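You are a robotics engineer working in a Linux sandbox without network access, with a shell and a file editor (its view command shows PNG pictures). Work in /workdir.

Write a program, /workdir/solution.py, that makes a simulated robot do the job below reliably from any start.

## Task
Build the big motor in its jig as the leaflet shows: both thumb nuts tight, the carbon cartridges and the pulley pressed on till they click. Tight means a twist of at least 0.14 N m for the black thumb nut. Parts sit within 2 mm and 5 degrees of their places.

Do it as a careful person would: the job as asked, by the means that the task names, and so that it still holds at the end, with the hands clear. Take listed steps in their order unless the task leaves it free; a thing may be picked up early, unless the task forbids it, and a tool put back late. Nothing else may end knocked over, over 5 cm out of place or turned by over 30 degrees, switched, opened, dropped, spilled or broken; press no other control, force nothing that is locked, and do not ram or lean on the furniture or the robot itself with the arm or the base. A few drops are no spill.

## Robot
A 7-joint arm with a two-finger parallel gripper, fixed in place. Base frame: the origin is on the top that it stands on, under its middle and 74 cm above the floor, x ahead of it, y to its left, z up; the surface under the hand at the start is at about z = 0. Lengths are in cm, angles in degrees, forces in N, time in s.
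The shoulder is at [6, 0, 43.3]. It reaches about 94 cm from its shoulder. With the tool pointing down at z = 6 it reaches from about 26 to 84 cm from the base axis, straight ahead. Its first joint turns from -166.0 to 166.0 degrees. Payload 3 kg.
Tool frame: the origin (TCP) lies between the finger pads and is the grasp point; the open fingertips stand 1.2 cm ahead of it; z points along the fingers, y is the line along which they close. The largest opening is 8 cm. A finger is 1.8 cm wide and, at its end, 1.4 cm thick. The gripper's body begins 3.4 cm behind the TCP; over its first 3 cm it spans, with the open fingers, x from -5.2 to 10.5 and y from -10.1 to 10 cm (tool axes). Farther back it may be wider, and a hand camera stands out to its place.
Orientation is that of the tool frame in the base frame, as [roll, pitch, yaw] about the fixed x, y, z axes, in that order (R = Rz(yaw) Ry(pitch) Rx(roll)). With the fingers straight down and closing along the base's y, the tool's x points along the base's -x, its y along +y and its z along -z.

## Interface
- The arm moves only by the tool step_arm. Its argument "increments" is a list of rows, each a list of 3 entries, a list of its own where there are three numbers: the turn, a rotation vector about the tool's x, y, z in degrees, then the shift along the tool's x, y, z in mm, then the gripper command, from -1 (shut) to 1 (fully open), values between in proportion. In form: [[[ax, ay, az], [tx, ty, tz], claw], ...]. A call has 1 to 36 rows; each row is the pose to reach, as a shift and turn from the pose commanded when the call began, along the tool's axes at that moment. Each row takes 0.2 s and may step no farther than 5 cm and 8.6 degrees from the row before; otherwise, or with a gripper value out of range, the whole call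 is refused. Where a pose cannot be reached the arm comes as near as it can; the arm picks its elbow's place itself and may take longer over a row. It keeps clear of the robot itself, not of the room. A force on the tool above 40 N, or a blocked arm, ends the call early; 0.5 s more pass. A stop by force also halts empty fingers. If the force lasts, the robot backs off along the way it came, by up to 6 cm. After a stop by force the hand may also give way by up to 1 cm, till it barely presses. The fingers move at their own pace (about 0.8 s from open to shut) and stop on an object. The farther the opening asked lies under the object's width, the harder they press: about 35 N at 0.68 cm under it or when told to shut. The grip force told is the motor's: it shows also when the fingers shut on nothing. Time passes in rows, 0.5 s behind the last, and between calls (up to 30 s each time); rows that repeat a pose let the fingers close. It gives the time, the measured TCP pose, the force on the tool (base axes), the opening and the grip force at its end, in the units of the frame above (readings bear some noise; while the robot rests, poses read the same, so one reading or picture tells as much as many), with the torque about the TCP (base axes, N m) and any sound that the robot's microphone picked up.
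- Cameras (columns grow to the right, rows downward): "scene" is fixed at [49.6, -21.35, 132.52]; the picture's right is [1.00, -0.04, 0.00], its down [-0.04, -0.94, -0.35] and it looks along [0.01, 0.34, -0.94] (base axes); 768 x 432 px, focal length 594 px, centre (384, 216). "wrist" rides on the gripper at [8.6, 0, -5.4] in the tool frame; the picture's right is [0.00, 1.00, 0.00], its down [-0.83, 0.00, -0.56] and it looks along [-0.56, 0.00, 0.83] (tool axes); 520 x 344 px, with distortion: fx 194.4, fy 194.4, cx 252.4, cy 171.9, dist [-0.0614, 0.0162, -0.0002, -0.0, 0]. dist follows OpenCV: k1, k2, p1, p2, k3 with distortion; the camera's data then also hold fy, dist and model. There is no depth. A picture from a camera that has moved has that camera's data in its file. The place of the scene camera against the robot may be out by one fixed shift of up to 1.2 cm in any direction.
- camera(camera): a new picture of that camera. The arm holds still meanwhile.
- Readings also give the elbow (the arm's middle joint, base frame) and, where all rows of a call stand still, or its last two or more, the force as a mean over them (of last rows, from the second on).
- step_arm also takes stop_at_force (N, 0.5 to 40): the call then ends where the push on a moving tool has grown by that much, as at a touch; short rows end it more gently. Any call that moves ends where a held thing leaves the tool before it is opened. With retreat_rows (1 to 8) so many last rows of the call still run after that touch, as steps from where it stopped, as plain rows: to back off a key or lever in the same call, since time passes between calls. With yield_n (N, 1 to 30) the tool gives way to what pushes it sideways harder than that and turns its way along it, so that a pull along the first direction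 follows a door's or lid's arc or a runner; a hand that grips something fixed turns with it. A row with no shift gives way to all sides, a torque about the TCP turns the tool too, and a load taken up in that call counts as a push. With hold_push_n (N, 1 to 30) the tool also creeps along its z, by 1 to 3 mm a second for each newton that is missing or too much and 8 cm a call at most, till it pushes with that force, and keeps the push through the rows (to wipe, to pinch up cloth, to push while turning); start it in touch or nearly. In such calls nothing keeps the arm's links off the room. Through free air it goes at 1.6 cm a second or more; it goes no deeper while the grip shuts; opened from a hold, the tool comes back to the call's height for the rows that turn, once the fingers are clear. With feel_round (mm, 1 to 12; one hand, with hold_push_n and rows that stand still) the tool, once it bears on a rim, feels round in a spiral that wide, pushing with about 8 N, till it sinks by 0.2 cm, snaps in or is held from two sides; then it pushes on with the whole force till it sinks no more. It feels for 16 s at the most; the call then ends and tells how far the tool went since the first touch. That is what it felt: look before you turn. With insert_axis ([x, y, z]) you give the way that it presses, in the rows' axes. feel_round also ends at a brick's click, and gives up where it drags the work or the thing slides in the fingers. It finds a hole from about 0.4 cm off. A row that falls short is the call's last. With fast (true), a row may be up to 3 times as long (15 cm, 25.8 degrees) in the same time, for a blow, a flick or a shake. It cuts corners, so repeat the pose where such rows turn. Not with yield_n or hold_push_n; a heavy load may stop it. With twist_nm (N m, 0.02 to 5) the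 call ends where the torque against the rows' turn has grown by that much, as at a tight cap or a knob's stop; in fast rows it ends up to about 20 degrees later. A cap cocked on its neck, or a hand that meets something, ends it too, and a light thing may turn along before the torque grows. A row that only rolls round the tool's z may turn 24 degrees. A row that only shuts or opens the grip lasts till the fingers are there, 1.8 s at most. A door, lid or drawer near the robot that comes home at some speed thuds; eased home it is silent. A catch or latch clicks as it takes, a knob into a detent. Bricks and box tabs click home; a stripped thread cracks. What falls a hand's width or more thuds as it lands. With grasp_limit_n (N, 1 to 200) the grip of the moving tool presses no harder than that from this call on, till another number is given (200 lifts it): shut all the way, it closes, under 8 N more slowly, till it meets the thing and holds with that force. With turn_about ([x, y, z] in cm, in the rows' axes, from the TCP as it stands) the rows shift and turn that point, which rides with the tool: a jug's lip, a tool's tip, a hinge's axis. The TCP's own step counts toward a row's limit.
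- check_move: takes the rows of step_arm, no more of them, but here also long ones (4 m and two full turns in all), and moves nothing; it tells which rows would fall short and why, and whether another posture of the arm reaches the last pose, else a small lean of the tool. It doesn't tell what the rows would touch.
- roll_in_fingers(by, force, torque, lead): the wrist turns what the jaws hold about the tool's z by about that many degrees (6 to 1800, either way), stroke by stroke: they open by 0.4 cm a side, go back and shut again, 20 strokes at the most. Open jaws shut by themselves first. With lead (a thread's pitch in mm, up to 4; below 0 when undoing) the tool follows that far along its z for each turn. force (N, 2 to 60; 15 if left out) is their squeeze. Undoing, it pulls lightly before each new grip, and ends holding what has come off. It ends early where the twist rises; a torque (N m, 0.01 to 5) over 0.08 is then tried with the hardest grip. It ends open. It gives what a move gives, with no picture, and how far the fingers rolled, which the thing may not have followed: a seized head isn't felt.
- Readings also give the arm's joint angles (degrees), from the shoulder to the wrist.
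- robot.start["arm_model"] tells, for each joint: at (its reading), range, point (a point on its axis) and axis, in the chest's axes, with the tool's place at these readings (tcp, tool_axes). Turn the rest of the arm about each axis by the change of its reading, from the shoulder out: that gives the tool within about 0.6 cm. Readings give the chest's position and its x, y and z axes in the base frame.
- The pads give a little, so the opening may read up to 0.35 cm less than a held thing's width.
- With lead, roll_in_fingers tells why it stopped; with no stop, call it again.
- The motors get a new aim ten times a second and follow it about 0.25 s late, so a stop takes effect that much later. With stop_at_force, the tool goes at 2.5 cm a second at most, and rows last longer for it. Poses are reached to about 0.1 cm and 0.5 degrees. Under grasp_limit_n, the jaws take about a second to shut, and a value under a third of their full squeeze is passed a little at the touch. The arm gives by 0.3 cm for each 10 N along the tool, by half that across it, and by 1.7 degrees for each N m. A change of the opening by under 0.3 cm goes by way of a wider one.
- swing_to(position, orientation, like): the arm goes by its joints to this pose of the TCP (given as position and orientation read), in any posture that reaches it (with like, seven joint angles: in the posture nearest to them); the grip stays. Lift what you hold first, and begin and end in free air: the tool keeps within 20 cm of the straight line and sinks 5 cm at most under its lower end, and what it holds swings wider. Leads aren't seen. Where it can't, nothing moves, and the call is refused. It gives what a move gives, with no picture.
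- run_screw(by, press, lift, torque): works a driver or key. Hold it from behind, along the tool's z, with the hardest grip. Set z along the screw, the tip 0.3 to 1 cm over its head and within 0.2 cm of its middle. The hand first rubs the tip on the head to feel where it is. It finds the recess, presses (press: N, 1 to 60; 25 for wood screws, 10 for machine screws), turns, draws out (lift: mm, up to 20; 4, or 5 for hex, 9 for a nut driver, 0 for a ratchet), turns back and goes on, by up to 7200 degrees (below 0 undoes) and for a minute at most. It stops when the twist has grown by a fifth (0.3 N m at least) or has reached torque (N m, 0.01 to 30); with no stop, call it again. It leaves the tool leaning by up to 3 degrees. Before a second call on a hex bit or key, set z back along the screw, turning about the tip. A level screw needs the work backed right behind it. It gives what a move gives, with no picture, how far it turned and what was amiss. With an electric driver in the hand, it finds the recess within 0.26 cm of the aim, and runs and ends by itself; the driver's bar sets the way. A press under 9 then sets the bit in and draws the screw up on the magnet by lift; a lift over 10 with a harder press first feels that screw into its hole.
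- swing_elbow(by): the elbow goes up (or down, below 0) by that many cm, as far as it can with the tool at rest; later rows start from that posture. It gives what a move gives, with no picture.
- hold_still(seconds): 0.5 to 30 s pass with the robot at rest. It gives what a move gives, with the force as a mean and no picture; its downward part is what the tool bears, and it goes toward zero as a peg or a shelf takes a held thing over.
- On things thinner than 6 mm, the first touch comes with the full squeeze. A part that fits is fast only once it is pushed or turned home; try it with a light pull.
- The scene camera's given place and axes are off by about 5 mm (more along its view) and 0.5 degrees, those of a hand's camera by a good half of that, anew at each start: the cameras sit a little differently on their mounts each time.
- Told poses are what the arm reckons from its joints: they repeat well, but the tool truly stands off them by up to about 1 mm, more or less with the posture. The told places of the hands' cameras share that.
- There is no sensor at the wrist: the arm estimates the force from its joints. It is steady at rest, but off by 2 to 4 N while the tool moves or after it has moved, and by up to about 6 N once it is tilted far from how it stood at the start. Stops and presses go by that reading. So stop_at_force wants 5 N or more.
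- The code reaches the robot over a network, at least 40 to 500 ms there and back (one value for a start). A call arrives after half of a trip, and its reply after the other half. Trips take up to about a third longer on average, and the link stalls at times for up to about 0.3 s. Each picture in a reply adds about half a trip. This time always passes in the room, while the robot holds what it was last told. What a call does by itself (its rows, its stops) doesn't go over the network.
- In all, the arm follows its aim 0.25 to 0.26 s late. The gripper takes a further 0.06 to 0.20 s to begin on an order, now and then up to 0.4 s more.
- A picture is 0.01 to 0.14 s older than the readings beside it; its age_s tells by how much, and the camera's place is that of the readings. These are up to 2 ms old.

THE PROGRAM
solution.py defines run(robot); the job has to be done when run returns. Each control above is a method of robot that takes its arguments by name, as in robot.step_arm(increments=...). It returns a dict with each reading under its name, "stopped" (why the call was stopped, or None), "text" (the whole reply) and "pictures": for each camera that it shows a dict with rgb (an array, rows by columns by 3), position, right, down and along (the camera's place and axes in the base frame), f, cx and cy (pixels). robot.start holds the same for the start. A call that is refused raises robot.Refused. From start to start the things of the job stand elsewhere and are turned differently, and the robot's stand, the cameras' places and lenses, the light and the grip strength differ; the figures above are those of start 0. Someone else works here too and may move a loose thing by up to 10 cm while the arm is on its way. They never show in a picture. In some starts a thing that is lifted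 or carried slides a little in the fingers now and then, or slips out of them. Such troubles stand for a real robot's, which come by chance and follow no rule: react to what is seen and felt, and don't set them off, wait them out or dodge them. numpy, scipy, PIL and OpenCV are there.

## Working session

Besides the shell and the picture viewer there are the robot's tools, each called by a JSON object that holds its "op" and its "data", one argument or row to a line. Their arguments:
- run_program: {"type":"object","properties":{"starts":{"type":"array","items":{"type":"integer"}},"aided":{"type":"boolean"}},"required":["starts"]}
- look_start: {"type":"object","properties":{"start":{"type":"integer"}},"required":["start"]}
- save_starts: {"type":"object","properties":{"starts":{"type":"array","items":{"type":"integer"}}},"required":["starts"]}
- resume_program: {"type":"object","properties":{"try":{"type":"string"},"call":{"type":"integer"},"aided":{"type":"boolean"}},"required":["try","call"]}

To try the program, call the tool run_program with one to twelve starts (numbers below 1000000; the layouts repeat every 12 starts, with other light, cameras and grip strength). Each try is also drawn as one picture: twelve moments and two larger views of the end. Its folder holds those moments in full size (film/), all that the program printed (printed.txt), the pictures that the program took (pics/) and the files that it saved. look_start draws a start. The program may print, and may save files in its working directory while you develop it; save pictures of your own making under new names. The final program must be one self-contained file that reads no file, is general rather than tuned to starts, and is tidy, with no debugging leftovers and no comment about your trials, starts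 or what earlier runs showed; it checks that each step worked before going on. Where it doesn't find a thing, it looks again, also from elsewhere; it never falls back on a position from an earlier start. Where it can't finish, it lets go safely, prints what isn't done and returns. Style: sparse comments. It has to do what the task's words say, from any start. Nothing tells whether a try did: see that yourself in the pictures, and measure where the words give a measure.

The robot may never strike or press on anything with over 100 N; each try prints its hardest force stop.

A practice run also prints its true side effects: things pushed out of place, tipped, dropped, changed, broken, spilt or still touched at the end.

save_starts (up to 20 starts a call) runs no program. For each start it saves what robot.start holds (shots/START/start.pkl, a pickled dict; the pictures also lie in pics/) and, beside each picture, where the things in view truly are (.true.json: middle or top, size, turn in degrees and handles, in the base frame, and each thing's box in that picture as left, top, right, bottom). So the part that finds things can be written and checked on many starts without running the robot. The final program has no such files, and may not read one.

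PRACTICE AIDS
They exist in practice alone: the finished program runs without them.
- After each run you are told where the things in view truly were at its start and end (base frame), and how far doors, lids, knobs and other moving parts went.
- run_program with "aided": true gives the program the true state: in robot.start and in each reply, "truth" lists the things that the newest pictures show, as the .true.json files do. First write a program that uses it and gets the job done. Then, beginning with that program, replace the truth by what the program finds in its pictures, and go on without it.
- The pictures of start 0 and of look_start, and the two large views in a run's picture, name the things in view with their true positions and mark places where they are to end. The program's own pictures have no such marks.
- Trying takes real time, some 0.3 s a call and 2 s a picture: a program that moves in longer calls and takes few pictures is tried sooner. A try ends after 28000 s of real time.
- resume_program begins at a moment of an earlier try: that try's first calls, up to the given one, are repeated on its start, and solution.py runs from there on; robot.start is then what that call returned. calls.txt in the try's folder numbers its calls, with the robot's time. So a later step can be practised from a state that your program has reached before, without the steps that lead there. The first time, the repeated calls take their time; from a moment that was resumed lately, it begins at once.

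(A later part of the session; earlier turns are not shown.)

```bash
cd /workdir && cat src/e_find.py
```

```text
# ---------------------------------------------------------------- finding parts

# A line of tints (log R/G and log B/G, against the wood's), its breadth, the span of log brightness,
# and how much it counts against a material if it looks like the ground.
MATERIALS = {
    "red": ((1., .2), (.55, .05), .15, (-2.6, .3), 1.), "blue": ((-.7, .92), (-.35, .52), .1, (-2., .4), 1.),
    "brass": ((.02, -.3), (.22, -1.5), .1, (-1.5, 1.2), .7), "copper": ((.18, -.12), (.36, -.3), .08, (-1.2, .7), .7),
    "black": ((-.24, .35), (.05, -.05), .08, (-3., -.7), 1.), "white": ((-.19, .28), (-.1, .14), .04, (-.6, 1.), .7),
    "steel": ((-.23, .37), (-.1, .14), .04, (-.9, 1.4), .6), "mirror": ((-.25, .36), (0, 0), .05, (-1.5, 1.4), .1),
    "race": ((-.2, .33), (.3, .27), .08, (-1.2, 1.2), .7), "seal": ((.08, .28), (.6, .27), .08, (-1.3, .5), 1.),
    "mixed": ((-.25, .33), (.3, -.2), .1, (-2., -.3), .5), "ribbed": ((-.19, .28), (-.1, .14), .04, (-.9, 1.), .7)}
FAMILIES = [{"red"}, {"blue"}, {"brass", "copper"}, {"black", "mixed", "seal"}, {"steel", "mirror", "race", "white", "ribbed"}]
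CHANNEL = {name: k for k, name in enumerate(MATERIALS)}
CLUTTER, SHOWN, EDGES, SLANTS = *range(len(MATERIALS), len(MATERIALS) + 3), 8
TABLE_TINT, WOOD_TINTS = (-.27, .32), ((.18, -.33), (.3, -.48))


def tints(rgb):
    level = np.log(rgb + 3)
    return level[..., ::2] - level[..., 1:2], level[..., 1]


def likeness(tint, a, b, breadth):
    a, run = np.float32(a), np.float32(b) - np.float32(a)
    u, v = tint[..., 0] - a[0], tint[..., 1] - a[1]
    share = np.clip((u * run[0] + v * run[1]) / max(run @ run, 1e-6), 0, 1)
    return np.exp(((u - share * run[0]) ** 2 + (v - share * run[1]) ** 2) / (-2 * breadth ** 2))


def between(x, low, high, soft=.2):
    return np.clip(np.minimum(x - low, high - x) / soft + 1, 0, 1)


def dots(view, P, radius):
    """Where balls round these points show."""
    mask, Q = np.zeros(view.size[::-1], np.uint8), view.camera.local(P)
    ahead = Q[:, 2] > .4 * np.hypot(Q[:, 0], Q[:, 1]) + .5
    sizes = np.round(2 * radius * view.focal[0] / Q[ahead, 2] + 2).astype(int)
    uv = np.round(view.project(P[ahead])).astype(np.int32)
    for size in np.unique(sizes):
        cv2.polylines(mask, np.repeat(uv[sizes == size, None], 2, 1), False, 1, int(size))
    return mask > 0


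class Clues:
    """What each pixel of a view says for a material, for clutter and for an edge of each slant."""

    def __init__(self, view, room):
        self.view, self.outlines = view, {}
        tint, level = tints(view.smooth)
        tint = tint - room.wood
        rays = view.rays(2)
        eye = room.jig.local(view.camera.p)
        rays = rays @ room.jig.R
        spot, low = (eye + rays * ((eye[2] - z) / np.maximum(-rays[:, 2:], .05)) for z in (BOARD_TOP, 0))
        on_board = view.spread(BOARD.distance(spot * (1, 1, 0)) < 0, 2)
        off_limits = (WORKSPACE.distance(spot) > 0) | (LABEL.distance(spot) < .01)
        off_limits |= ~view.shows(view.camera.p + 30 * rays @ room.jig.R.T, .2, -9)
        for solid, pose in room.solids:
            off_limits |= solid.hides(pose.local(room.jig(low)), pose.local(view.camera.p), .3)
        ground = np.where(on_board, likeness(tint, (0, 0), (0, 0), .05), likeness(tint, TABLE_TINT, TABLE_TINT, .035))
        self.hidden = view.spread(off_limits, 2) | dots(view, room.jig(BOARD_RIMS), .15)
        self.hidden[[0, -1]] = self.hidden[:, [0, -1]] = True
        weight = cv2.resize(ground * ~self.hidden + 1e-4, None, fx=.125, fy=.125, interpolation=cv2.INTER_AREA)
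        coarse = cv2.resize(level, weight.shape[::-1], interpolation=cv2.INTER_AREA)
        light = cv2.GaussianBlur(weight * coarse, (0, 0), 4) / cv2.GaussianBlur(weight, (0, 0), 4)
        level = level - cv2.resize(light, level.shape[::-1])
        ground = np.minimum(1.3 * ground, 1) * between(level, -.45, .45, .25)
        layers = [(1 - ground) * (1.5 * likeness(tint, a, b, breadth) * between(level, *span) - .5) - doubt * ground
                  for a, b, breadth, span, doubt in MATERIALS.values()]
        steps = self.steps(view)
        busy = cv2.blur(np.max(steps, 0), (7, 7))
        for name, cap in (("ribbed", 1.5 * busy), ("white", 1 - 1.3 * busy)):
            layers[CHANNEL[name]] = np.minimum(layers[CHANNEL[name]], cap)
        self.layers = (100 * np.stack(layers + [1 - ground, np.ones_like(ground)] + steps)).astype(np.int8)
        self.cover([])

    @staticmethod
    def steps(view):
        gx, gy = (cv2.Sobel(view.smooth, -1, *k, scale=1 / 8) for k in ((1, 0), (0, 1)))
        xx, xy, yy = (gx * gx).sum(2), (gx * gy).sum(2), (gy * gy).sum(2)
        floor, layers = 12 + .25 * cv2.blur(view.smooth.mean(2), (5, 5)), []
        for a in np.arange(SLANTS) * np.pi / SLANTS:
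            c, s = float(np.cos(a)), float(np.sin(a))
            across = np.maximum(c * c * xx + 2 * c * s * xy + s * s * yy, 0)
            step = np.sqrt(across) * (across / (xx + yy + 1e-3)) ** 2 / floor
            layers.append(np.clip(cv2.dilate(step, CROSS) / .12 - .7, -.6, 1))
        return layers

    def cover(self, things):
        """Leave out of account what these things explain."""
        self.open = ~self.hidden
        for thing in things:
            self.explain(thing)

    def explain(self, thing):
        if thing.pose not in self.outlines:
            self.outlines[thing.pose] = np.flatnonzero(dots(self.view, thing.pose(thing.shape.points), .28))
        self.open.flat[self.outlines[thing.pose]] = False

    def read(self, channels, uv):
        height, width = self.hidden.shape
        u, v = (np.clip(uv[..., k] + .5, 0, n - 1).astype(np.int32) for k, n in enumerate((width, height)))
        index = v * width + u
        return self.layers.take(index + channels * (height * width)) * self.open.take(index)

    def marks(self, kind, poses):
        """Stencil points of a part in these poses, with their channels and weights and the pose each belongs to."""
        found = [stencil_for(kind, pose, self.view.camera.p) for pose in poses]
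        P, T, channels, weights = (np.concatenate(k) for k in zip(*found))
        uv = self.view.project(P)
        along = self.view.project(P + .02 * T) - uv
        slant = np.round(np.arctan2(-along[:, 0], along[:, 1]) * SLANTS / np.pi).astype(int) % SLANTS
        channels = (channels + slant * (channels == EDGES)).astype(np.int32)
        return P, uv, channels, weights, np.cumsum([0] + [len(k[0]) for k in found[:-1]])

    def slide(self, kind, poses, shifts):
        """Evidence for each pose at each of the level shifts."""
        P, uv, channels, weights, firsts = self.marks(kind, poses)
        slopes = np.stack([self.view.project(P + k) - self.view.project(P - k) for k in (X, Y)]).reshape(2, -1) / 2
        spots = (shifts[:, :2].astype(np.float32) @ slopes.astype(np.float32)).reshape(len(shifts), -1, 2)
        return np.add.reduceat(self.read(channels, spots + uv.astype(np.float32)) * (weights / 100), firsts, 1)

    def weigh(self, kind, pose):
        """The evidence for a part, the most that this view could give, and the most if nothing were hidden."""
        _, uv, channels, weights, _ = self.marks(kind, [pose])
        most = weights.clip(0)
        return np.array([self.read(channels, uv) @ weights / 100, self.read(SHOWN, uv) @ most / 100, most.sum()])


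CROSS = cv2.getStructuringElement(cv2.MORPH_CROSS, (3, 3))
BOARD_RIMS = Convex(BOARD.corners.clip((-99, -99, 0))).rims(.2)


@functools.cache
def stencil(shape, azimuth, tilt, distance):
    """Points on the faces, on the edges and just outside a shape as seen from one side."""
    eye = shape.middle + distance * rot(Z * azimuth) @ rot(Y * tilt) @ Z
    facing = np.sum(shape.normals * unit(eye - shape.points), 1)
    faces = np.flatnonzero(facing > .15)
    area = shape.areas[faces] * facing[faces]
    faces = faces[np.searchsorted(np.cumsum(area), (np.arange(60) + .5) / 60 * area.sum())]
    faces = faces[~shape.hides(shape.points[faces] + .05 * shape.normals[faces], eye)]
    step = max(.2, shape.radius / 9)
    P, T = shape.edges(eye, step)
    ray = unit(P - eye)
    length = step * np.linalg.norm(np.cross(T, ray), axis=1)
    beside = np.stack([P + k * unit(np.cross(T, ray)) for k in (.4, -.4)])
    behind = (beside + 2 * shape.radius * unit(beside - eye)).reshape(-1, 3)
    clear = ~shape.hides(behind, eye).reshape(2, -1)
    points = np.vstack([shape.points[faces], P, beside[clear]])
    tangents = np.vstack([np.tile(X, (len(faces), 1)), T, np.tile(X, (clear.sum(), 1))])
    channels = np.r_[[CHANNEL[k] for k in shape.materials[faces]], [EDGES] * len(P), [CLUTTER] * clear.sum()]
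    weights = np.r_[[area.sum() / 60] * len(faces), length * np.where(clear.any(0), .45, .2),
                    -.2 * np.tile(length, (2, 1))[clear]]
    return points, tangents, channels.astype(int), weights.astype(np.float32)


def stencil_for(kind, pose, eye):
    x, y, z = pose.local(eye) - kind.shape.middle
    azimuth, tilt = math.degrees(math.atan2(y, x)), math.degrees(math.atan2(math.hypot(x, y), z))
    if kind.turns:
        key = 15 * round(azimuth / 15), 12 * round(tilt / 12)
    else:
        key, pose = (0, 6 * round(tilt / 6)), pose @ at(yaw=azimuth)
    points, tangents, channels, weights = stencil(kind.shape, *key, 12 if math.hypot(x, y, z) < 18 else 26)
    return pose(points), tangents @ pose.R.T, channels, weights


class Finder:
    """Explains a set of views by the parts that stand or lie about."""
    TILE = 4.

    def __init__(self, room, views):
        self.room, self.clues = room, [Clues(view, room) for view in views]
        self.cover()

    def cover(self, *without):
        for k in self.clues:
            k.cover(self.room.things(*without))

    def focus(self, kind, thing=None):
        """For a part among other things: leave out of account only what resembles it or stands before it."""
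        others = self.room.things(thing)
        P = np.vstack([k.pose(k.shape.points) for k in others])
        alike = np.isin(np.concatenate([k.shape.materials for k in others]),
                        [name for family in FAMILIES if family & set(kind.colours) for name in family])
        for k in self.clues:
            depth = norm(thing.middle - k.view.camera.p) - .3 * kind.shape.radius if thing else 0
            k.open = ~k.hidden & ~dots(k.view, P[alike | (np.linalg.norm(P - k.view.camera.p, axis=1) < depth)], .18)

    def single_out(self, thing):
        if self.room.raises(thing):
            self.focus(thing.kind, thing)
        else:
            self.cover(thing)

    def nearest(self, point, count=4):
        seeing = [k for k in self.clues if k.view.shows(point[None], -.5)[0] and norm(k.view.camera.p - point) < 48]
        return sorted(seeing, key=lambda k: norm(k.view.camera.p - point))[:count]

    def judge(self, thing):
        """Notes the evidence for a thing, which share of the possible that is, and how much of it was in view."""
        evidence, possible, whole = sum((k.weigh(thing.kind, thing.pose) for k in self.nearest(thing.middle)),
                                        np.zeros(3))
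        views = max(1, len(self.nearest(thing.middle)))
        thing.evidence, thing.quality = evidence / views, evidence / max(possible, .3 * whole, 1e-3)
        thing.seen = possible / max(whole, 1e-3) * views
        return thing

    def polish(self, thing, spread=(.5, .5, .04, .2, .2, 10), reaches=(3, 2, 1.5, 1.5)):
        views, others = [k.view for k in self.nearest(thing.middle)], self.room.before(thing)
        if views:
            thing.pose = refine(thing.shape, thing.pose, views, spread, others=others, reaches=reaches)
            thing.hits = agreement(thing.shape, thing.pose, views, others)
        return self.judge(thing)

    def freed(self, kind, pose):
        return self.polish(Thing(kind.shape, pose, kind), (.5, .5, .4, 10, 10, 10), (5, 3, 2, 1.5, 1.5))

    def pegged(self):
        return [Thing(BEARING.shape, self.room.jig @ at(*xy, PEG_SHOULDER), BEARING) for xy in PEGS]

    def study(self, thing):
        """Settle from close views how a part rests: level on the ground, or else leaning or lying on something."""
        kind, dice, reach = thing.kind, np.random.default_rng(0), min(2., .5 + .7 * thing.shape.radius)
        poses = [k.pose for k in self.guesses(thing.middle * (1, 1, 0), kind, kind.rests, reach)]
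        poses += [k.turned(Z * 180, k(kind.shape.middle)) for k in poses if abs(k.axis[2]) < .9 and not kind.reversible]
        poses += [k.pose for k in self.pegged() if kind is BEARING and norm(k.middle - thing.middle) < 1.5]
        if kind.lies(thing.pose) or not poses:
            poses.append(kind.resting(thing.pose.R, thing.middle[:2], self.room.floor(thing.middle, .3)))
        level = [self.polish(Thing(kind.shape, k, kind)) for k in poses]
        count, most = (max(3, *k) for k in ([len(k.hits) for k in level], [k.evidence for k in level]))

        def merit(k):
            return np.sum(k.hits - .35) / count + .3 * k.evidence / most + .03 * (k.pose.axis[2] > .9)

        def shaken(k, spread):
            return nudged(k.pose, dice.normal(size=6) * spread, kind.shape.middle)

        for k in [k for k in level if k.evidence > .7 * max(k.evidence for k in level) or k is max(level, key=merit)]:
            for turn in (-7, 7, -14, 14, 0, 0) if kind.turns or abs(k.pose.axis[2]) < .9 else (0, 0):
                pose = shaken(k, (.2, .2, 0, 0, 0, 0)).turned(Z * turn, k.middle)
                k = max(k, self.polish(Thing(kind.shape, pose, kind), reaches=(4, 3, 2, 1.5, 1.5)), key=merit)
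            level.append(k)
        level = max(level, key=merit)
        if len(self.clues) < 2 and level.share > .45:
            return level
        loose = [self.freed(kind, k.pose) for k in (level, thing)]
        if level.share < .56 and level.quality > .2 and len(self.clues) > 1:
            heights = level.middle[2] + np.arange(-.6, 1.3, .45)
            loose += self.scan(kind, level.middle, 1.2, .3, heights, 10)
            for _ in range(16):
                loose.append(self.freed(kind, shaken(max(loose, key=merit), np.repeat([.2, 9], 3))))
        best = max((k for k in loose if self.room.supports(k)), key=merit, default=level)
        differs = angle(best.pose.R[2], level.pose.R[2]) > max(4.5, 9 / kind.shape.radius) or abs(best.middle[2] - level.middle[2]) > .4
        note('  study', level.share, merit(level), best.share, merit(best), differs, len(loose))  #dev
        return best if differs and merit(best) > merit(level) + .08 else level

    def scan(self, kind, spot, reach, step, heights, count):
        """The likeliest few poses of a part near this spot, at these heights and turned in any way."""
        clues, found = self.nearest(spot), []
        shifts = lifted(np.mgrid[-reach:reach + .1:step, -reach:reach + .1:step].reshape(2, -1).T, 0)
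        spins = range(0, 360 // kind.turns, 45) if kind.turns else [0]
        turns = [rot(Z * yaw) @ rot(Y * tilt) @ rot(Z * (spin - yaw)) for tilt in range(0, 91 if kind.reversible else 181, 30)
                 for yaw in np.arange(0, 360, 30 / max(np.sin(np.radians(tilt)), .05)) for spin in spins]
        for height, R in itertools.product(heights if clues else [], turns):
            pose = Pose((*spot[:2], height) - R @ kind.shape.middle, R)
            evidence = sum(k.slide(kind, [pose], shifts) for k in clues)
            found.append((evidence.max(), pose.moved(shifts[evidence.argmax()])))
        return [self.freed(kind, pose) for _, pose in sorted(found, key=lambda k: -k[0])[:count]]

    def hunt(self, kind, spot):
        """The part that best explains the views near this spot, wherever it is caught, or None."""
        self.focus(kind)
        top = max(k.pose(k.shape.hull)[:, 2].max() for k in self.room.things()) + 1
        things = self.scan(kind, spot, 4., .4, np.arange(BOARD_TOP + .5, top, .8), 25)
        note(*[x for k in sorted(things, key=lambda k: -k.evidence * k.share)[:4] for x in ('\n   cand', k.middle, angle(k.pose.axis, Z), k.evidence, k.quality, k.share, len(k.hits), self.room.has_room_for(k))])  #dev
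        things = [k for k in things if k.hits.sum() > .4 * len(k.hits) + 5 and k.quality > .25 and self.room.has_room_for(k)]
        return max(things, key=lambda k: k.evidence * k.share, default=None)

    def spots(self):
        """Middles of the tiles in which something unexplained shows."""
        low, high = WORKSPACE.corners.min(0), WORKSPACE.corners.max(0)
        grid = np.mgrid[low[0]:high[0]:.4, low[1]:high[1]:.4].reshape(2, -1).T
        P = self.room.jig(lifted(grid, 0))
        P[:, 2], busy = self.room.floor(P), np.zeros(len(P), bool)
        for height in (.6, 2.2, 5.):
            clutter, shown = np.zeros((2, len(P)))
            for k in self.clues:
                near = np.linalg.norm(P - k.view.camera.p, axis=1) < 42
                near &= k.view.camera.local(P)[:, 2] > 6
                uv = k.view.project(P[near] + Z * height)
                clutter[near] += k.read(CLUTTER, uv)
                shown[near] += k.read(SHOWN, uv)
            busy |= (shown >= 100 * min(2, len(self.clues))) & (clutter > .72 * shown)
        tiles, counts = np.unique(np.round(grid[busy] / self.TILE), axis=0, return_counts=True)
        return list(self.room.jig(lifted(tiles[counts > 1] * self.TILE, 0)))

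    def guesses(self, spot, kind, rests, reach=TILE / 2 + .7):
        """The likeliest place of a part near this spot, for each way that it may rest."""
        clues = self.nearest(spot + Z * (self.room.floor(spot) + 1), 3)
        step = .25 if kind.shape.radius < 2 else .35
        shifts = lifted(np.mgrid[-reach:reach + .01:step, -reach:reach + .01:step].reshape(2, -1).T, 0)
        floors, found = self.room.floor(spot + shifts, .3), []
        for rest, floor in itertools.product(rests if clues else [], np.unique(floors)):
            span = 360 // kind.turns if kind.turns and abs(rest[2, 2]) > .99 else 360 * (abs(rest[2, 2]) < .99)
            yaws = np.arange(0, span or 1, 15 if kind.shape.radius < 3 else 9)
            poses = [kind.resting(rot(Z * yaw) @ rest, spot[:2], floor) for yaw in yaws]
            level = shifts[floors == floor]
            evidence = np.hstack([sum(k.slide(kind, poses[n:n + 8], level) for k in clues) for n in range(0, len(poses), 8)])
            best = np.unravel_index(evidence.argmax(), evidence.shape)
            found.append(self.judge(Thing(kind.shape, poses[best[1]].moved(level[best[0]]), kind)))
        return found

    def likely(self, spot, kind):
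        """Whether enough of a main colour of the part shows near this spot."""
        reach = self.TILE / 2 + kind.shape.radius / 2
        P = spot + lifted(np.mgrid[-reach:reach:.3, -reach:reach:.3].reshape(2, -1).T, self.room.floor(spot) + 1)
        areas = [(k.read(CHANNEL[colour], k.view.project(P)) > 30).sum() * .09
                 for k in self.nearest(P.mean(0), 3) for colour in kind.colours]
        return max(areas, default=0) > .25 * kind.shape.radius

    def accept(self, guesses, least):
        """Take the guesses that explain most, one by one, as long as each still adds something."""
        taken, guesses = [], [k for k in guesses if k.quality > least - .15]
        polished = set()
        while guesses:
            best = max(guesses, key=lambda k: k.evidence)
            if best not in polished:
                polished.add(self.polish(best))
                continue
            guesses.remove(best)
            if best.quality > least and best.seen > .8 and self.room.lacks(best.kind) and self.room.has_room_for(best):
                taken.append(best)
                self.room.parts.append(best)
                for k in self.clues:
                    k.explain(best)
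                guesses = [self.judge(k) if norm(k.middle - best.middle) < 15 else k for k in guesses]
                guesses = [k for k in guesses if k.quality > least - .15 and self.room.lacks(k.kind)]
        return taken

    def search(self):
        taken = self.accept([self.judge(k) for k in self.pegged()], .3)
        for lying, least in ((False, .5), (True, .22)):
            taken += self.accept([guess for spot in self.spots() for kind in KIT
                                  if self.room.lacks(kind) and self.likely(spot, kind)
                                  for guess in self.guesses(spot, kind, [k for k in kind.rests
                                                                         if lying or abs(k[2, 2]) > .99])], least)
        return taken


class Colouring:
    """Tells a part from its background by the colours that one view shows on it and round it."""

    def __init__(self, view, thing, others):
        self.view, self.shape, self.others, radius = view, thing.shape, others, thing.shape.radius
        P, areas = self.faces(thing.pose)
        plane = turn_onto(Z, view.camera.p - thing.middle)
        around = thing.middle + lifted(np.mgrid[-1:1:32j, -1:1:32j].reshape(2, -1).T * (radius + 1.2), 0) @ plane.T
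        around = around[view.shows(around, .1)]
        near, on = (sample(dots(view, thing.pose(self.shape.points), k).astype(np.float32), view.project(around))
                    for k in (1.5, .3))
        self.area = areas.sum() + .5
        self.samples = [(self.colours(P), areas / self.area), (self.colours(around), (near - on) / (np.sum(near - on) + 1))]

    def colours(self, P):
        tint, level = tints(sample(self.view.smooth, self.view.project(P)) + 10)
        return np.column_stack([tint / .06, level / .25])

    def faces(self, pose):
        """The surface points that the view shows, and how large each looks."""
        eye, shape = self.view.camera.p, self.shape
        P, ray = pose(shape.points), pose.local(eye) - shape.points
        areas = shape.areas * np.sum(shape.normals * unit(ray), 1) * (norm(pose.local(eye) - shape.middle) ** 2 / (ray ** 2).sum(1))
        keep = (areas > 0) & self.view.shows(P, .05)
        keep[keep] = ~shape.hides(shape.points[keep] + .05 * shape.normals[keep], pose.local(eye))
        for other in self.others:
            keep[keep] = ~other.shape.hides(other.pose.local(P[keep]), other.pose.local(eye), .02)
        return P[keep], areas[keep]

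    def match(self, pose):
        """From -1 to 1, how well the part in this pose covers its own colours and no others."""
        P, areas = self.faces(pose)
        own, other = (np.exp(-.5 * cdist(self.colours(P), k, "sqeuclidean")) @ w for k, w in self.samples)
        return areas @ ((own - other) / (own + other + 1e-3)) / self.area


def find_jig(views):
    """The jig's rough pose and the tint of its board, or None."""
    size, centre = 161, np.array([50., 0.])
    P = lifted(np.mgrid[:size, :size][::-1].reshape(2, -1).T - size // 2 + centre, BOARD_TOP)
    seen = [(k.shows(P), tints(sample(k.smooth, k.project(P)))[0]) for k in views]
    votes = sum(shown * (2 * likeness(tint, *WOOD_TINTS, .11) - 1) for shown, tint in seen)
    wood = np.clip(votes, -1, 1).reshape(size, size).astype(np.float32)
    found = []
    for yaw in range(0, 180, 2):
        warp = cv2.getRotationMatrix2D((size // 2, size // 2), yaw, 1)
        upright = cv2.warpAffine(wood, warp, (size, size))
        inner, outer = (cv2.boxFilter(upright, -1, k, normalize=False) for k in ((73, 33), (81, 41)))
        _, score, _, spot = cv2.minMaxLoc(2 * inner - outer)
        found.append((score, yaw, cv2.invertAffineTransform(warp) @ (*spot, 1) - size // 2 + centre))
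    score, yaw, middle = max(found, key=lambda k: k[0])
    if score < .4 * 72 * 32:
        return None
    shape = Group([(PLANK, Pose()), (BELL, Pose())] + FIXTURES, BOARD.corners.mean(0))
    jigs = [refine(shape, at(*middle, 0, k) @ at(*-shape.middle[:2]), views, [2, 2, .05, .05, .05, 3],
                   reaches=(6, 5, 4, 3, 2, 2)) for k in (yaw, yaw + 180)]
    jig = max(jigs, key=lambda k: agreement(shape, k, views).mean())
    on_board = BOARD.distance(jig.local(P) * (1, 1, 0)) < -.9
    return at(*jig.p[:2], 0, jig.yaw), np.median(np.vstack([tint[shown & on_board] for shown, tint in seen]), 0)
```

```bash
cd /workdir && grep -n -v -E '^ *(inhand|anchor|true|fit)' runs/027_start88/log.txt | sed -n 1,400p | grep -n -E 'STEP|gone|found|TROUBLE|exam|plan' | cut -c1-190 | sed -n 55,125p
```

```text
117:171:STEP 9 second thumb nut call 344 t 712.50 cpu 113.34 MB 277 [-26, 29, 45, 139, -46, 28, 29] #73
118:172: exam [-0.05 0.08 0.01] tilt 179.99 q 0.76 h 0.68 0.68 99 last [0.00 0.00 0.00] #74
119:173: plan False w 2.05 ov 0.84 lean 47.99 5.84 lean -32.00 2.42 [46.18 1.90 1.38] #74
120:174: gone thumb nut [78.36 8.03 0.64] 0.00 1.00 #75
121:175: found thumb nut [78.36 7.96 0.62] 180.00 0.79 #77
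122:176: exam [-0.08 0.07 0.01] tilt 180.00 q 0.69 h 0.69 0.69 100 last [-0.00 0.00 0.00] #78
124:178: exam [0.03 0.00 0.02] tilt 179.99 q 0.76 h 0.64 0.63 101 last [0.02 -0.00 0.00] #79
125:179: plan False w 2.05 ov 0.84 lean 48.00 5.81 lean -32.00 2.42 [46.18 1.90 1.38] #79
126:180: gone thumb nut [78.31 8.03 0.65] -0.03 1.00 #80
127:181: found thumb nut [78.36 7.96 0.63] 180.00 0.83 #82
128:182: exam [0.01 0.00 0.01] tilt 179.99 q 0.74 h 0.62 0.62 100 last [-0.01 -0.00 0.00] #83
130:184: exam [0.02 0.02 0.00] tilt 179.97 q 0.72 h 0.65 0.68 100 last [-0.00 0.00 0.00] #84
131:185: plan False w 2.05 ov 0.84 lean 47.99 5.88 lean -32.00 2.42 [46.18 1.90 1.38] #84
132:186: gone thumb nut [78.38 7.98 0.64] -0.02 1.00 #85
133:187: found thumb nut [78.33 7.96 0.63] 180.00 0.83 #87
134:188: exam [0.03 0.08 0.00] tilt 179.99 q 0.78 h 0.65 0.65 101 last [-0.00 -0.00 0.00] #88
136:190: exam [-0.01 -0.03 0.02] tilt 179.97 q 0.79 h 0.65 0.66 101 last [-0.01 -0.01 0.00] #89
137:191: plan False w 2.05 ov 0.84 lean 48.00 5.83 lean -32.00 2.42 [46.18 1.90 1.38] #89
138:192: gone thumb nut [78.35 8.01 0.65] 0.00 1.00 #90
139:193: found thumb nut [78.34 7.99 0.62] 179.99 0.82 #92
140:194: exam [-0.00 0.03 0.01] tilt 179.99 q 0.67 h 0.66 0.66 101 last [-0.00 -0.00 0.00] #93
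142:196: exam [0.01 -0.02 -0.02] tilt 179.95 q 0.76 h 0.66 0.66 102 last [0.00 -0.01 0.00] #94
143:197: plan False w 2.05 ov 0.84 lean 48.05 5.97 lean -32.00 2.42 [46.18 1.90 1.38] #94
144:198: gone thumb nut [78.35 8.00 0.61] 0.03 1.00 #95
145:199: found thumb nut [78.36 7.96 0.63] 179.99 0.83 #97
146:200: exam [-0.03 0.03 0.01] tilt 179.98 q 0.79 h 0.62 0.63 100 last [0.00 0.00 0.00] #98
148:202: exam [0.01 -0.02 -0.01] tilt 179.98 q 0.79 h 0.63 0.66 101 last [0.01 -0.01 0.00] #99
149:203: plan False w 2.05 ov 0.84 lean 47.98 5.92 lean -32.00 2.42 [46.18 1.90 1.38] #99
150:204: gone thumb nut [78.34 7.96 0.62] 0.01 1.00 #100
151:205: found thumb nut [78.35 7.97 0.62] 180.00 0.82 #102
152:206: exam [0.01 0.05 0.02] tilt 179.99 q 0.77 h 0.71 0.71 100 last [-0.00 0.00 0.00] #103
154:208: exam [-0.03 0.02 -0.02] tilt 179.97 q 0.78 h 0.68 0.67 101 last [-0.01 -0.00 0.00] #104
155:209: plan False w 2.05 ov 0.84 lean 47.98 5.93 lean -32.00 2.42 [46.18 1.90 1.38] #104
156:210: gone thumb nut [78.33 8.04 0.62] 0.02 1.00 #105
157:211: found thumb nut [78.31 8.00 0.63] 180.00 0.79 #107
158:212: exam [0.03 0.02 0.00] tilt 180.00 q 0.70 h 0.66 0.65 100 last [-0.00 0.00 0.00] #108
160:214: exam [-0.03 0.01 0.02] tilt 179.98 q 0.76 h 0.66 0.66 101 last [-0.01 0.00 0.00] #109
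161:215: plan False w 2.05 ov 0.84 lean 48.02 5.79 lean -32.00 2.42 [46.18 1.90 1.38] #109
162:216: gone thumb nut [78.31 8.03 0.65] 0.06 1.00 #110
163:217: found thumb nut [78.36 7.97 0.62] 179.99 0.81 #112
164:218: exam [-0.05 0.02 0.02] tilt 179.99 q 0.74 h 0.66 0.66 100 last [0.00 0.01 0.00] #113
166:220: exam [0.05 -0.00 -0.03] tilt 179.99 q 0.74 h 0.61 0.64 101 last [0.02 -0.01 0.00] #114
167:221: plan False w 2.05 ov 0.84 lean 48.00 5.96 lean -32.00 2.42 [46.18 1.90 1.38] #114
168:222: gone thumb nut [78.36 7.99 0.61] -0.04 1.00 #115
169:223: found thumb nut [78.34 7.95 0.62] 180.00 0.83 #117
170:224: exam [0.03 0.10 0.01] tilt 179.99 q 0.76 h 0.66 0.66 101 last [-0.00 -0.00 0.00] #118
172:226: exam [-0.03 0.00 -0.01] tilt 179.98 q 0.77 h 0.65 0.67 101 last [-0.01 0.00 0.00] #119
173:227: plan False w 2.05 ov 0.84 lean 48.01 5.92 lean -32.00 2.42 [46.18 1.90 1.38] #119
174:228: gone thumb nut [78.34 8.05 0.62] -0.06 1.00 #120
175:229: found thumb nut [78.36 7.97 0.62] 180.00 0.82 #122
176:230: exam [-0.03 0.03 0.02] tilt 179.98 q 0.71 h 0.72 0.71 100 last [0.00 -0.00 0.00] #123
178:232: exam [-0.01 -0.01 -0.01] tilt 179.96 q 0.78 h 0.68 0.67 101 last [-0.01 -0.01 0.00] #124
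179:233: plan False w 2.05 ov 0.84 lean 48.04 5.87 lean -32.00 2.42 [46.18 1.90 1.38] #124
180:234: gone thumb nut [78.31 7.99 0.63] -0.01 1.00 #125
181:235: found thumb nut [78.33 7.98 0.62] 180.00 0.79 #127
182:236: exam [0.04 -0.01 0.01] tilt 179.99 q 0.78 h 0.64 0.64 101 last [0.00 0.00 0.00] #128
184:238: exam [-0.01 -0.02 -0.00] tilt 180.00 q 0.78 h 0.63 0.63 101 last [-0.00 -0.01 0.00] #129
185:239: plan False w 2.05 ov 0.84 lean 48.00 5.85 lean -32.00 2.42 [46.18 1.90 1.38] #129
186:240: gone thumb nut [78.36 7.95 0.64] 0.04 1.00 #130
187:241:TROUBLE the thumb nut couldn't be picked up 1137.10  [-21.8, 80.3, 30.4, 61.0, 20.0, 55.2, 62.4] #130
188:242:STEP 9 second thumb nut call 532 t 1145.10 cpu 152.04 MB 277 [-27, 64, 34, 75, 21, 56, 67] #130
189:243: found thumb nut [78.34 7.95 0.63] 180.00 0.78 #132
190:244: exam [-0.00 0.06 0.01] tilt 179.99 q 0.75 h 0.70 0.70 99 last [-0.00 -0.00 0.00] #133
192:246: exam [-0.02 0.04 -0.04] tilt 179.96 q 0.77 h 0.67 0.68 101 last [-0.01 0.01 0.00] #134
193:247: plan False w 2.05 ov 0.84 lean 47.99 6.02 lean -32.00 2.42 [46.18 1.90 1.38] #134
194:248: gone thumb nut [78.32 8.05 0.60] -0.00 1.00 #135
195:249: found thumb nut [78.37 7.98 0.62] 179.99 0.80 #137
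196:250: exam [-0.03 0.01 0.01] tilt 179.99 q 0.73 h 0.64 0.64 100 last [-0.00 0.00 0.00] #138
198:252: exam [-0.04 0.02 0.05] tilt 179.99 q 0.76 h 0.67 0.70 101 last [-0.01 0.01 0.00] #139
199:253: plan False w 2.05 ov 0.96 lean 48.01 6.38 lean -32.00 2.42 [46.18 1.90 1.38] #139
200:254: gone thumb nut [78.29 8.01 0.68] 0.00 1.00 #140
```

```bash
cd /workdir && grep -n -E 'STEP|gone|found|TROUBLE|exam|plan|swung|short|grip' runs/027_start87/log.txt | cut -c1-330 | sed -n 1,120p | awk 'NR>=28' | head -80; cat runs/027_start87/printed.txt; cat src/d_room.py
```

```text
32:  short 31.83 22.88 out of reach, approached as far as the arm can: row 2 (row 2: joint 6, 7 at its end (1 is at the shoulder); short by 3.6 cm and 4.0 degrees) [65.1, 19.3, -53.3, 117.5, -145.6, -32.7, 118.6] #19
33:  swung [65.10 19.30 -53.30 117.50 -145.60 -32.70 118.60] [85.1, 13.5, -73.7, 117.4, -147.1, -32.4, 119.9] (7.901169163234359, 33.85311606409915)  #19
34:  short 33.44 26.25 out of reach, approached as far as the arm can: row 2 (row 2: joint 6, 7 at its end (1 is at the shoulder); short by 2.1 cm and 3.0 degrees) [64.8, 17.0, -55.8, 115.5, -147.2, -32.7, 118.3] #19
35:  swung [64.80 17.00 -55.80 115.50 -147.20 -32.70 118.30] [74.9, 14.3, -65.9, 115.1, -148.7, -32.8, 119.8] (8.524474888559451, 32.38925969758592)  #19
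36:  short 32.94 26.51 out of reach, approached as far as the arm can: row 2 (row 2: joint 6, 7 at its end (1 is at the shoulder); short by 3.6 cm and 5.0 degrees) [59.9, 17.1, -52.7, 114.0, -148.3, -32.8, 118.3] #19
37:TROUBLE clearing Trouble("the arm didn't get there (out of reach)")  #19
38:  short 30.41 24.06 out of reach, approached as far as the arm can: row 1 (row 1: joint 6, 7 at its end (1 is at the shoulder); short by 1.1 cm and 2.0 degrees) [51.1, 19.2, -44.5, 112.8, -149.8, -32.7, 119.0] #19
39:  swung [51.10 19.20 -44.50 112.80 -149.80 -32.70 119.00] [58.2, 15.9, -51.7, 112.6, -150.7, -32.6, 119.8] (8.96056204388816, 29.838285116270857)  #19
40:  short 30.93 25.44 out of reach, approached as far as the arm can: row 1 (row 1: joint 6, 7 at its end (1 is at the shoulder); short by 0.8 cm and 2.0 degrees) [49.9, 18.6, -44.7, 112.0, -149.9, -32.4, 118.2] #19
41:  swung [49.90 18.60 -44.70 112.00 -149.90 -32.40 118.20] [56.1, 15.2, -50.7, 111.6, -151.7, -32.5, 119.8] (9.658679078631042, 30.634019618507907)  #19
42:  short 31.39 26.05 out of reach, approached as far as the arm can: row 1 (row 1: joint 6, 7 at its end (1 is at the shoulder); short by 0.8 cm and 2.0 degrees) [48.3, 18.3, -44.3, 110.9, -150.1, -32.9, 117.8] #19
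43:TROUBLE clearing Trouble("the arm didn't get there (out of reach)")  #19
44:  short 29.05 23.84 out of reach, approached as far as the arm can: row 1 (row 1: joint 6, 7 at its end (1 is at the shoulder); short by 1.0 cm and 2.0 degrees) [42.4, 20.5, -38.6, 110.1, -151.6, -32.7, 118.8] #19
45:  swung [42.40 20.50 -38.60 110.10 -151.60 -32.70 118.80] [47.0, 16.6, -43.1, 110.1, -152.9, -32.4, 119.8] (10.062674733189525, 29.21992355841038)  #19
46:  short 30.23 25.34 out of reach, approached as far as the arm can: row 1 (row 1: joint 6, 7 at its end (1 is at the shoulder); short by 1.0 cm and 2.0 degrees) [44.3, 19.8, -41.9, 109.8, -150.4, -32.9, 117.5] #19
47:  swung [44.30 19.80 -41.90 109.80 -150.40 -32.90 117.50] [48.0, 16.1, -45.1, 109.2, -153.1, -32.8, 119.8] (10.673814571898061, 30.18477044765584)  #19
48:  short 31.34 26.73 out of reach, approached as far as the arm can: row 1 (row 1: joint 6, 7 at its end (1 is at the shoulder); short by 1.1 cm and 2.0 degrees) [44.3, 18.9, -43.1, 109.4, -149.6, -33.0, 116.0] #19
49:TROUBLE clearing Trouble("the arm didn't get there (out of reach)")  #19
50:STEP 0 lower bearing call 125 t 165.80 cpu 43.58 MB 262 [44, 19, -43, 109, -150, -33, 116] #19
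51:  swung [44.30 18.90 -43.10 109.40 -149.60 -33.00 116.00] [49.3, 14.8, -46.9, 108.9, -153.8, -32.4, 119.8] (11.31278608071925, 31.70004876788571)  #19
53: exam [-0.08 0.04 0.02] tilt 0.01 q 0.89 h 0.65 0.65 131 last [-0.00 0.00 0.00] #20
54:  swung [28.70 52.60 -21.50 90.30 -146.30 -27.90 -21.30] [16.7, -12.8, -1.4, 144.3, -0.3, 48.7, -44.6] (0.02683344605490965, 0.2137070465429696)  #20
56: exam [0.02 0.03 0.03] tilt 0.01 q 0.81 h 0.64 0.62 134 last [0.01 0.01 0.00] #21
58: exam [0.02 -0.01 -0.02] tilt 0.02 q 0.77 h 0.62 0.59 130 last [0.01 0.00 -0.00] #22
59: plan True w 2.20 ov 0.39 lean 0.02 0.02 lean 0.00 3.43 [51.02 20.47 3.09] #22
61: exam [0.00 0.01 0.01] tilt 0.06 q 0.74 h 0.61 0.60 171 last [0.01 0.01 0.00] #23
62: grip [-0.04 -0.02 -0.04] 2.10 2.20 [-0.80 -0.90 -0.20] #23
73:STEP 1 blue pole piece call 196 t 239.90 cpu 53.15 MB 262 [8, 22, 15, 137, -15, 22, -4] #27
74: exam [-0.01 -0.01 0.00] tilt 0.06 q 0.75 h 0.80 0.80 104 last [-0.00 0.00 0.00] #28
75: plan True w 0.77 ov 1.20 lean 0.06 0.04 lean 0.00 0.53 [51.02 20.47 2.79] #28
77: exam [-0.02 0.01 0.02] tilt 0.26 q 0.77 h 0.79 0.80 161 last [-0.00 0.01 0.00] #29
78: grip [0.05 0.06 0.07] 0.75 0.77 [-1.50 -1.10 0.70] #29
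92:STEP 2 red pole piece call 232 t 299.20 cpu 60.30 MB 262 [10, 22, 11, 139, -11, 20, 29] #33
93: exam [0.04 -0.01 -0.03] tilt 0.11 q 0.62 h 0.74 0.74 114 last [-0.00 0.00 0.00] #34
94: plan True w 0.77 ov 1.20 lean -0.11 0.27 lean 0.00 0.55 [51.02 20.47 2.79] #34
96: exam [-0.03 0.03 0.04] tilt 0.21 q 0.63 h 0.77 0.80 161 last [-0.00 -0.00 0.00] #35
97: grip [0.01 0.02 -0.03] 0.78 0.77 [-1.70 -1.00 0.90] #35
109:STEP 3 armature call 266 t 354.60 cpu 68.14 MB 262 [3, 24, 21, 135, -25, 23, 46] #39
110: exam [0.02 -0.03 -0.01] tilt 0.16 q 0.82 h 0.86 0.86 206 last [0.00 0.00 -0.00] #40
111: plan True w 0.80 ov 1.75 lean -0.16 0.01 lean 0.00 0.00 [51.02 20.47 2.04] #40
113: exam [0.02 0.01 0.03] tilt 0.27 q 0.80 h 0.80 0.77 231 last [0.00 0.01 0.00] #41
114: grip [-0.02 -0.03 -0.01] 0.75 0.80 [-0.20 -0.20 0.30] #41
124:STEP 4 spacer call 296 t 406.20 cpu 77.53 MB 262 [-23, 30, 42, 135, -45, 29, -14] #45
125: exam [0.09 0.04 0.00] tilt 0.00 q 0.42 h 0.57 0.55 64 last [0.00 0.00 -0.00] #46
126: plan False w 1.28 ov 0.64 lean 48.00 8.64 lean 48.00 4.64 [59.99 6.95 -0.01] #46
128: exam [0.00 -0.04 0.00] tilt 0.02 q 0.44 h 0.69 0.82 73 last [0.00 -0.00 0.00] #47
129: grip [-0.02 -0.03 -0.05] 1.20 1.28 [-0.30 -1.80 -1.00] #47
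132: exam [-0.03 0.01 0.06] tilt 0.28 q 0.71 h 0.70 0.69 62 last [0.00 0.00 -0.00] #49
133: plan True w 1.28 ov 0.76 lean 0.28 0.01 lean 0.00 1.81 [51.02 20.47 7.79] #49
135: exam [0.02 0.00 0.02] tilt 0.02 q 0.70 h 0.61 0.55 76 last [0.01 0.00 -0.00] #50
136: grip [-0.03 -0.04 0.00] 1.23 1.28 [0.30 0.60 1.80] #50
145:STEP 5 housing call 336 t 481.50 cpu 85.12 MB 262 [-24, 32, 44, 133, -44, 34, 6] #53
146: exam [-0.00 -0.01 -0.01] tilt 0.08 q 0.57 h 0.72 0.72 282 last [-0.00 -0.00 -0.01] #54
147: plan True w 5.30 ov 1.20 lean 0.08 0.00 lean 0.00 1.83 [51.02 20.47 3.84] #54
149: exam [0.01 0.00 -0.01] tilt 0.15 q 0.55 h 0.72 0.73 297 last [0.00 0.01 -0.01] #55
150: grip [0.02 -0.04 0.09] 5.19 5.30 [-1.00 -0.10 0.00] #55
160:STEP 6 end plate call 364 t 526.90 cpu 93.85 MB 262 [-26, 32, 45, 135, -49, 30, -1] #59
161: exam [-0.07 0.04 0.02] tilt 0.05 q 0.85 h 0.73 0.73 407 last [-0.00 -0.00 0.00] #60
162: plan True w 5.40 ov 0.80 lean -18.05 2.17 lean -18.00 3.22 [51.02 20.47 8.39] #60
164: exam [0.02 0.00 -0.00] tilt 0.15 q 0.80 h 0.71 0.71 491 last [0.01 0.01 -0.00] #61
165: grip [0.03 -0.02 0.02] 5.40 5.40 [-0.10 -0.10 0.20] #61
175:STEP 7 upper bearing call 390 t 574.60 cpu 106.36 MB 262 [-2, 24, 19, 138, -82, 12, 94] #65
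177: exam [0.07 -0.08 -0.04] tilt 0.00 q 0.32 h 0.38 0.37 131 last [0.01 -0.01 -0.00] #66
179: exam [-0.27 0.16 -0.80] tilt 0.00 q 0.28 h 0.38 0.34 107 last [0.01 -0.02 0.00] #67
181: exam [-0.01 0.02 0.01] tilt 0.00 q 0.27 h 0.38 0.36 107 last [-0.01 0.01 -0.00] #68
182: plan True w 2.20 ov 0.39 lean -0.00 0.00 lean 0.00 1.61 [51.02 20.47 9.59] #68
184: exam [0.05 -0.00 0.00] tilt 0.01 q 0.25 h 0.38 0.39 137 last [0.01 0.01 0.00] #69
185: grip [0.20 -0.03 0.02] 1.32 2.20 [5.40 1.00 0.30] #69
186:TROUBLE the fingers missed the ball bearing 611.40  [-17.9, 39.0, 27.3, 144.3, -91.3, 16.8, 25.3] #69
187:STEP 7 upper bearing call 410 t 616.50 cpu 119.44 MB 269 [-38, 18, 52, 158, -54, 17, -5] #69
189: exam [-0.01 0.39 -0.01] tilt 0.00 q 0.37 h 0.36 0.36 111 last [-0.00 -0.01 -0.00] #70
191: exam [-0.04 -0.04 -0.01] tilt 0.00 q 0.29 h 0.36 0.36 109 last [-0.02 -0.03 -0.00] #71
193: exam [0.25 -0.37 -0.00] tilt 0.00 q 0.34 h 0.35 0.40 106 last [0.02 -0.03 -0.00] #72
194: plan True w 2.20 ov 0.39 lean -0.00 0.00 lean 0.00 1.61 [51.02 20.47 9.59] #72
196: exam [-0.10 -0.10 -0.01] tilt 0.01 q 0.31 h 0.34 0.35 139 last [-0.01 -0.01 -0.00] #73
197: grip [0.03 -0.07 0.01] 1.32 2.20 [1.50 -1.80 0.80] #73
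198:TROUBLE the fingers missed the ball bearing 651.00  [8.0, 34.4, 4.1, 145.0, -79.9, 2.7, 21.3] #73
199:STEP 7 upper bearing call 430 t 656.40 cpu 130.94 MB 269 [-20, 12, 37, 160, -37, 13, -17] #73
200: found ball bearing [57.79 6.19 0.35] 0.00 0.78 #81
201: exam [-0.04 0.00 -0.01] tilt 0.00 q 0.75 h 0.59 0.59 134 last [0.00 0.00 0.00] #82
lower bearing: the arm didn't get there (out of reach).
While clearing the hand: the arm didn't get there (out of reach).
While clearing the hand: the arm didn't get there (out of reach).
While clearing the hand: the arm didn't get there (out of reach).
upper bearing: the fingers missed the ball bearing.
upper bearing: the fingers missed the ball bearing.
The motor is built.


# ---------------------------------------------------------------- what stands where

class Thing:
    def __init__(self, shape, pose, kind=None):
        self.shape, self.pose, self.kind = shape, pose, kind
        self.fitted, self.moves, self.misses, self.hits = False, 0, 0, np.zeros(0)

    @property
    def middle(self):
        return self.pose(self.shape.middle)

    @property
    def share(self):
        """How much of the part's edges the last fit found where they should be."""
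        return self.hits.sum() / max(len(self.hits), 1)

    @property
    def doubtful(self):
        return self.misses > 1


class Room:
    def __init__(self):
        self.jig, self.parts, self.fixed, self.held = None, [], [], None
        self.solids = [(STAND, Pose()), (PEDESTAL, Pose())]

    def set_jig(self, jig):
        self.jig = jig
        self.fixed = [Thing(BELL, jig)] + [Thing(shape, jig @ pose) for shape, pose in FIXTURES]
        self.solids = self.solids[:2] + [(k, jig) for k in (LEAFLET, *RAGS)]

    def things(self, *without):
        return [k for k in self.fixed + self.parts if k is not self.held and k not in without]

    def loose(self, kind=None):
        return [k for k in self.parts if not k.fitted and k is not self.held and kind in (None, k.kind)]

    def lacks(self, kind):
        return sum(k.kind is kind and not k.doubtful for k in self.parts) < KIT[kind]

    def floor(self, P, margin=0.):
        """Height of the board or the table under these points."""
        if self.jig is None:
            return np.full(np.shape(P)[:-1], BOARD_TOP)
        inside = BOARD.distance(self.jig.local(P) * (1, 1, 0)) < margin
        return self.jig.p[2] + BOARD_TOP * inside

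    def gap(self, new):
        """How far a part would keep off the other things; below zero it reaches into one."""
        P = new.pose(new.shape.cloud)
        return min((k.shape.distance(k.pose.local(P)).min() for k in self.things(new)
                    if norm(k.middle - new.middle) < k.shape.radius + new.shape.radius + 1), default=1.)

    def has_room_for(self, new):
        return self.gap(new) > -.3

    def supports(self, thing):
        """Whether the part touches the ground or some other thing."""
        P = thing.pose(thing.shape.hull)
        sunk, above = ((P[:, 2] - self.floor(P, margin)).min() for margin in (-.3, .3))
        return sunk > -.3 and (above < .25 or self.gap(thing) < .3)

    def raises(self, thing):
        """Whether the part rests on something other than the ground."""
        return bool(thing.pose(thing.shape.hull)[:, 2].min() > self.floor(thing.middle, 2) + .5)

    def before(self, thing):
        return lambda view: self.in_the_way(view.camera.p, thing.middle, thing.shape.radius, thing)

    def in_the_way(self, eye, point, radius, *without):
        """The things that may hide something of a ball at this point."""
        ray, found = unit(eye - point), []
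        for thing in self.things(*without):
            along = max(0., (thing.middle - point) @ ray)
            if norm(thing.middle - point - along * ray) < radius + thing.shape.radius:
                found.append(thing)
        return found


class Obstacles:
    """All that the hand could touch near a place, for quick tests."""
    RIMS = {k: k.rims(.7) for k in (BOARD, STAND, PEDESTAL, LEAFLET, *RAGS)}

    def __init__(self, room, near, reach=20., without=(), extra=()):
        self.room = room
        clouds = [k.pose(k.shape.cloud) for k in room.things(*without) + list(extra)]
        clouds += [pose(self.RIMS[solid]) for solid, pose in room.solids]
        edge = room.jig(self.RIMS[BOARD]) if room.jig else np.zeros((0, 3))
        self.cloud, self.edge = (P[np.linalg.norm((P - near)[:, :2], axis=1) < reach] for P in (np.vstack(clouds), edge))

    def ground(self, tool, width):
        """How far the hand keeps off the table and the board; its body needs a little more than the fingers."""
        tips, body, Q = tool(finger_corners(width)), tool(BODY_CORNERS), tool.local(self.edge)
        tips, body = ((P[:, 2] - self.room.floor(P, .1)).min() for P in (tips, body))
        return min(tips, finger_distance(Q, width) - .1, body - .15, body_distance(Q) - .2)

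    def gaps(self, tool, width, sweep=(Z * 0,)):
        """How far the fingers and the hand's body keep off, with the hand shifted by each of `sweep`."""
        sweep = np.array(sweep)[:, None]
        Q = tool.local(self.cloud - sweep).reshape(-1, 3)
        tips, body = finger_distance(Q, width), body_distance(Q)
        corners = (tool(np.vstack([finger_corners(width), BODY_CORNERS])) + sweep).reshape(-1, 3)
        return tips, min(body, *[solid.distance(pose.local(corners)).min() for solid, pose in self.room.solids])

    def room_for(self, shape, pose):
        Q = pose.local(self.cloud)
        return shape.distance(Q[np.linalg.norm(Q - shape.middle, axis=1) < shape.radius + 4]).min(initial=4.)
```

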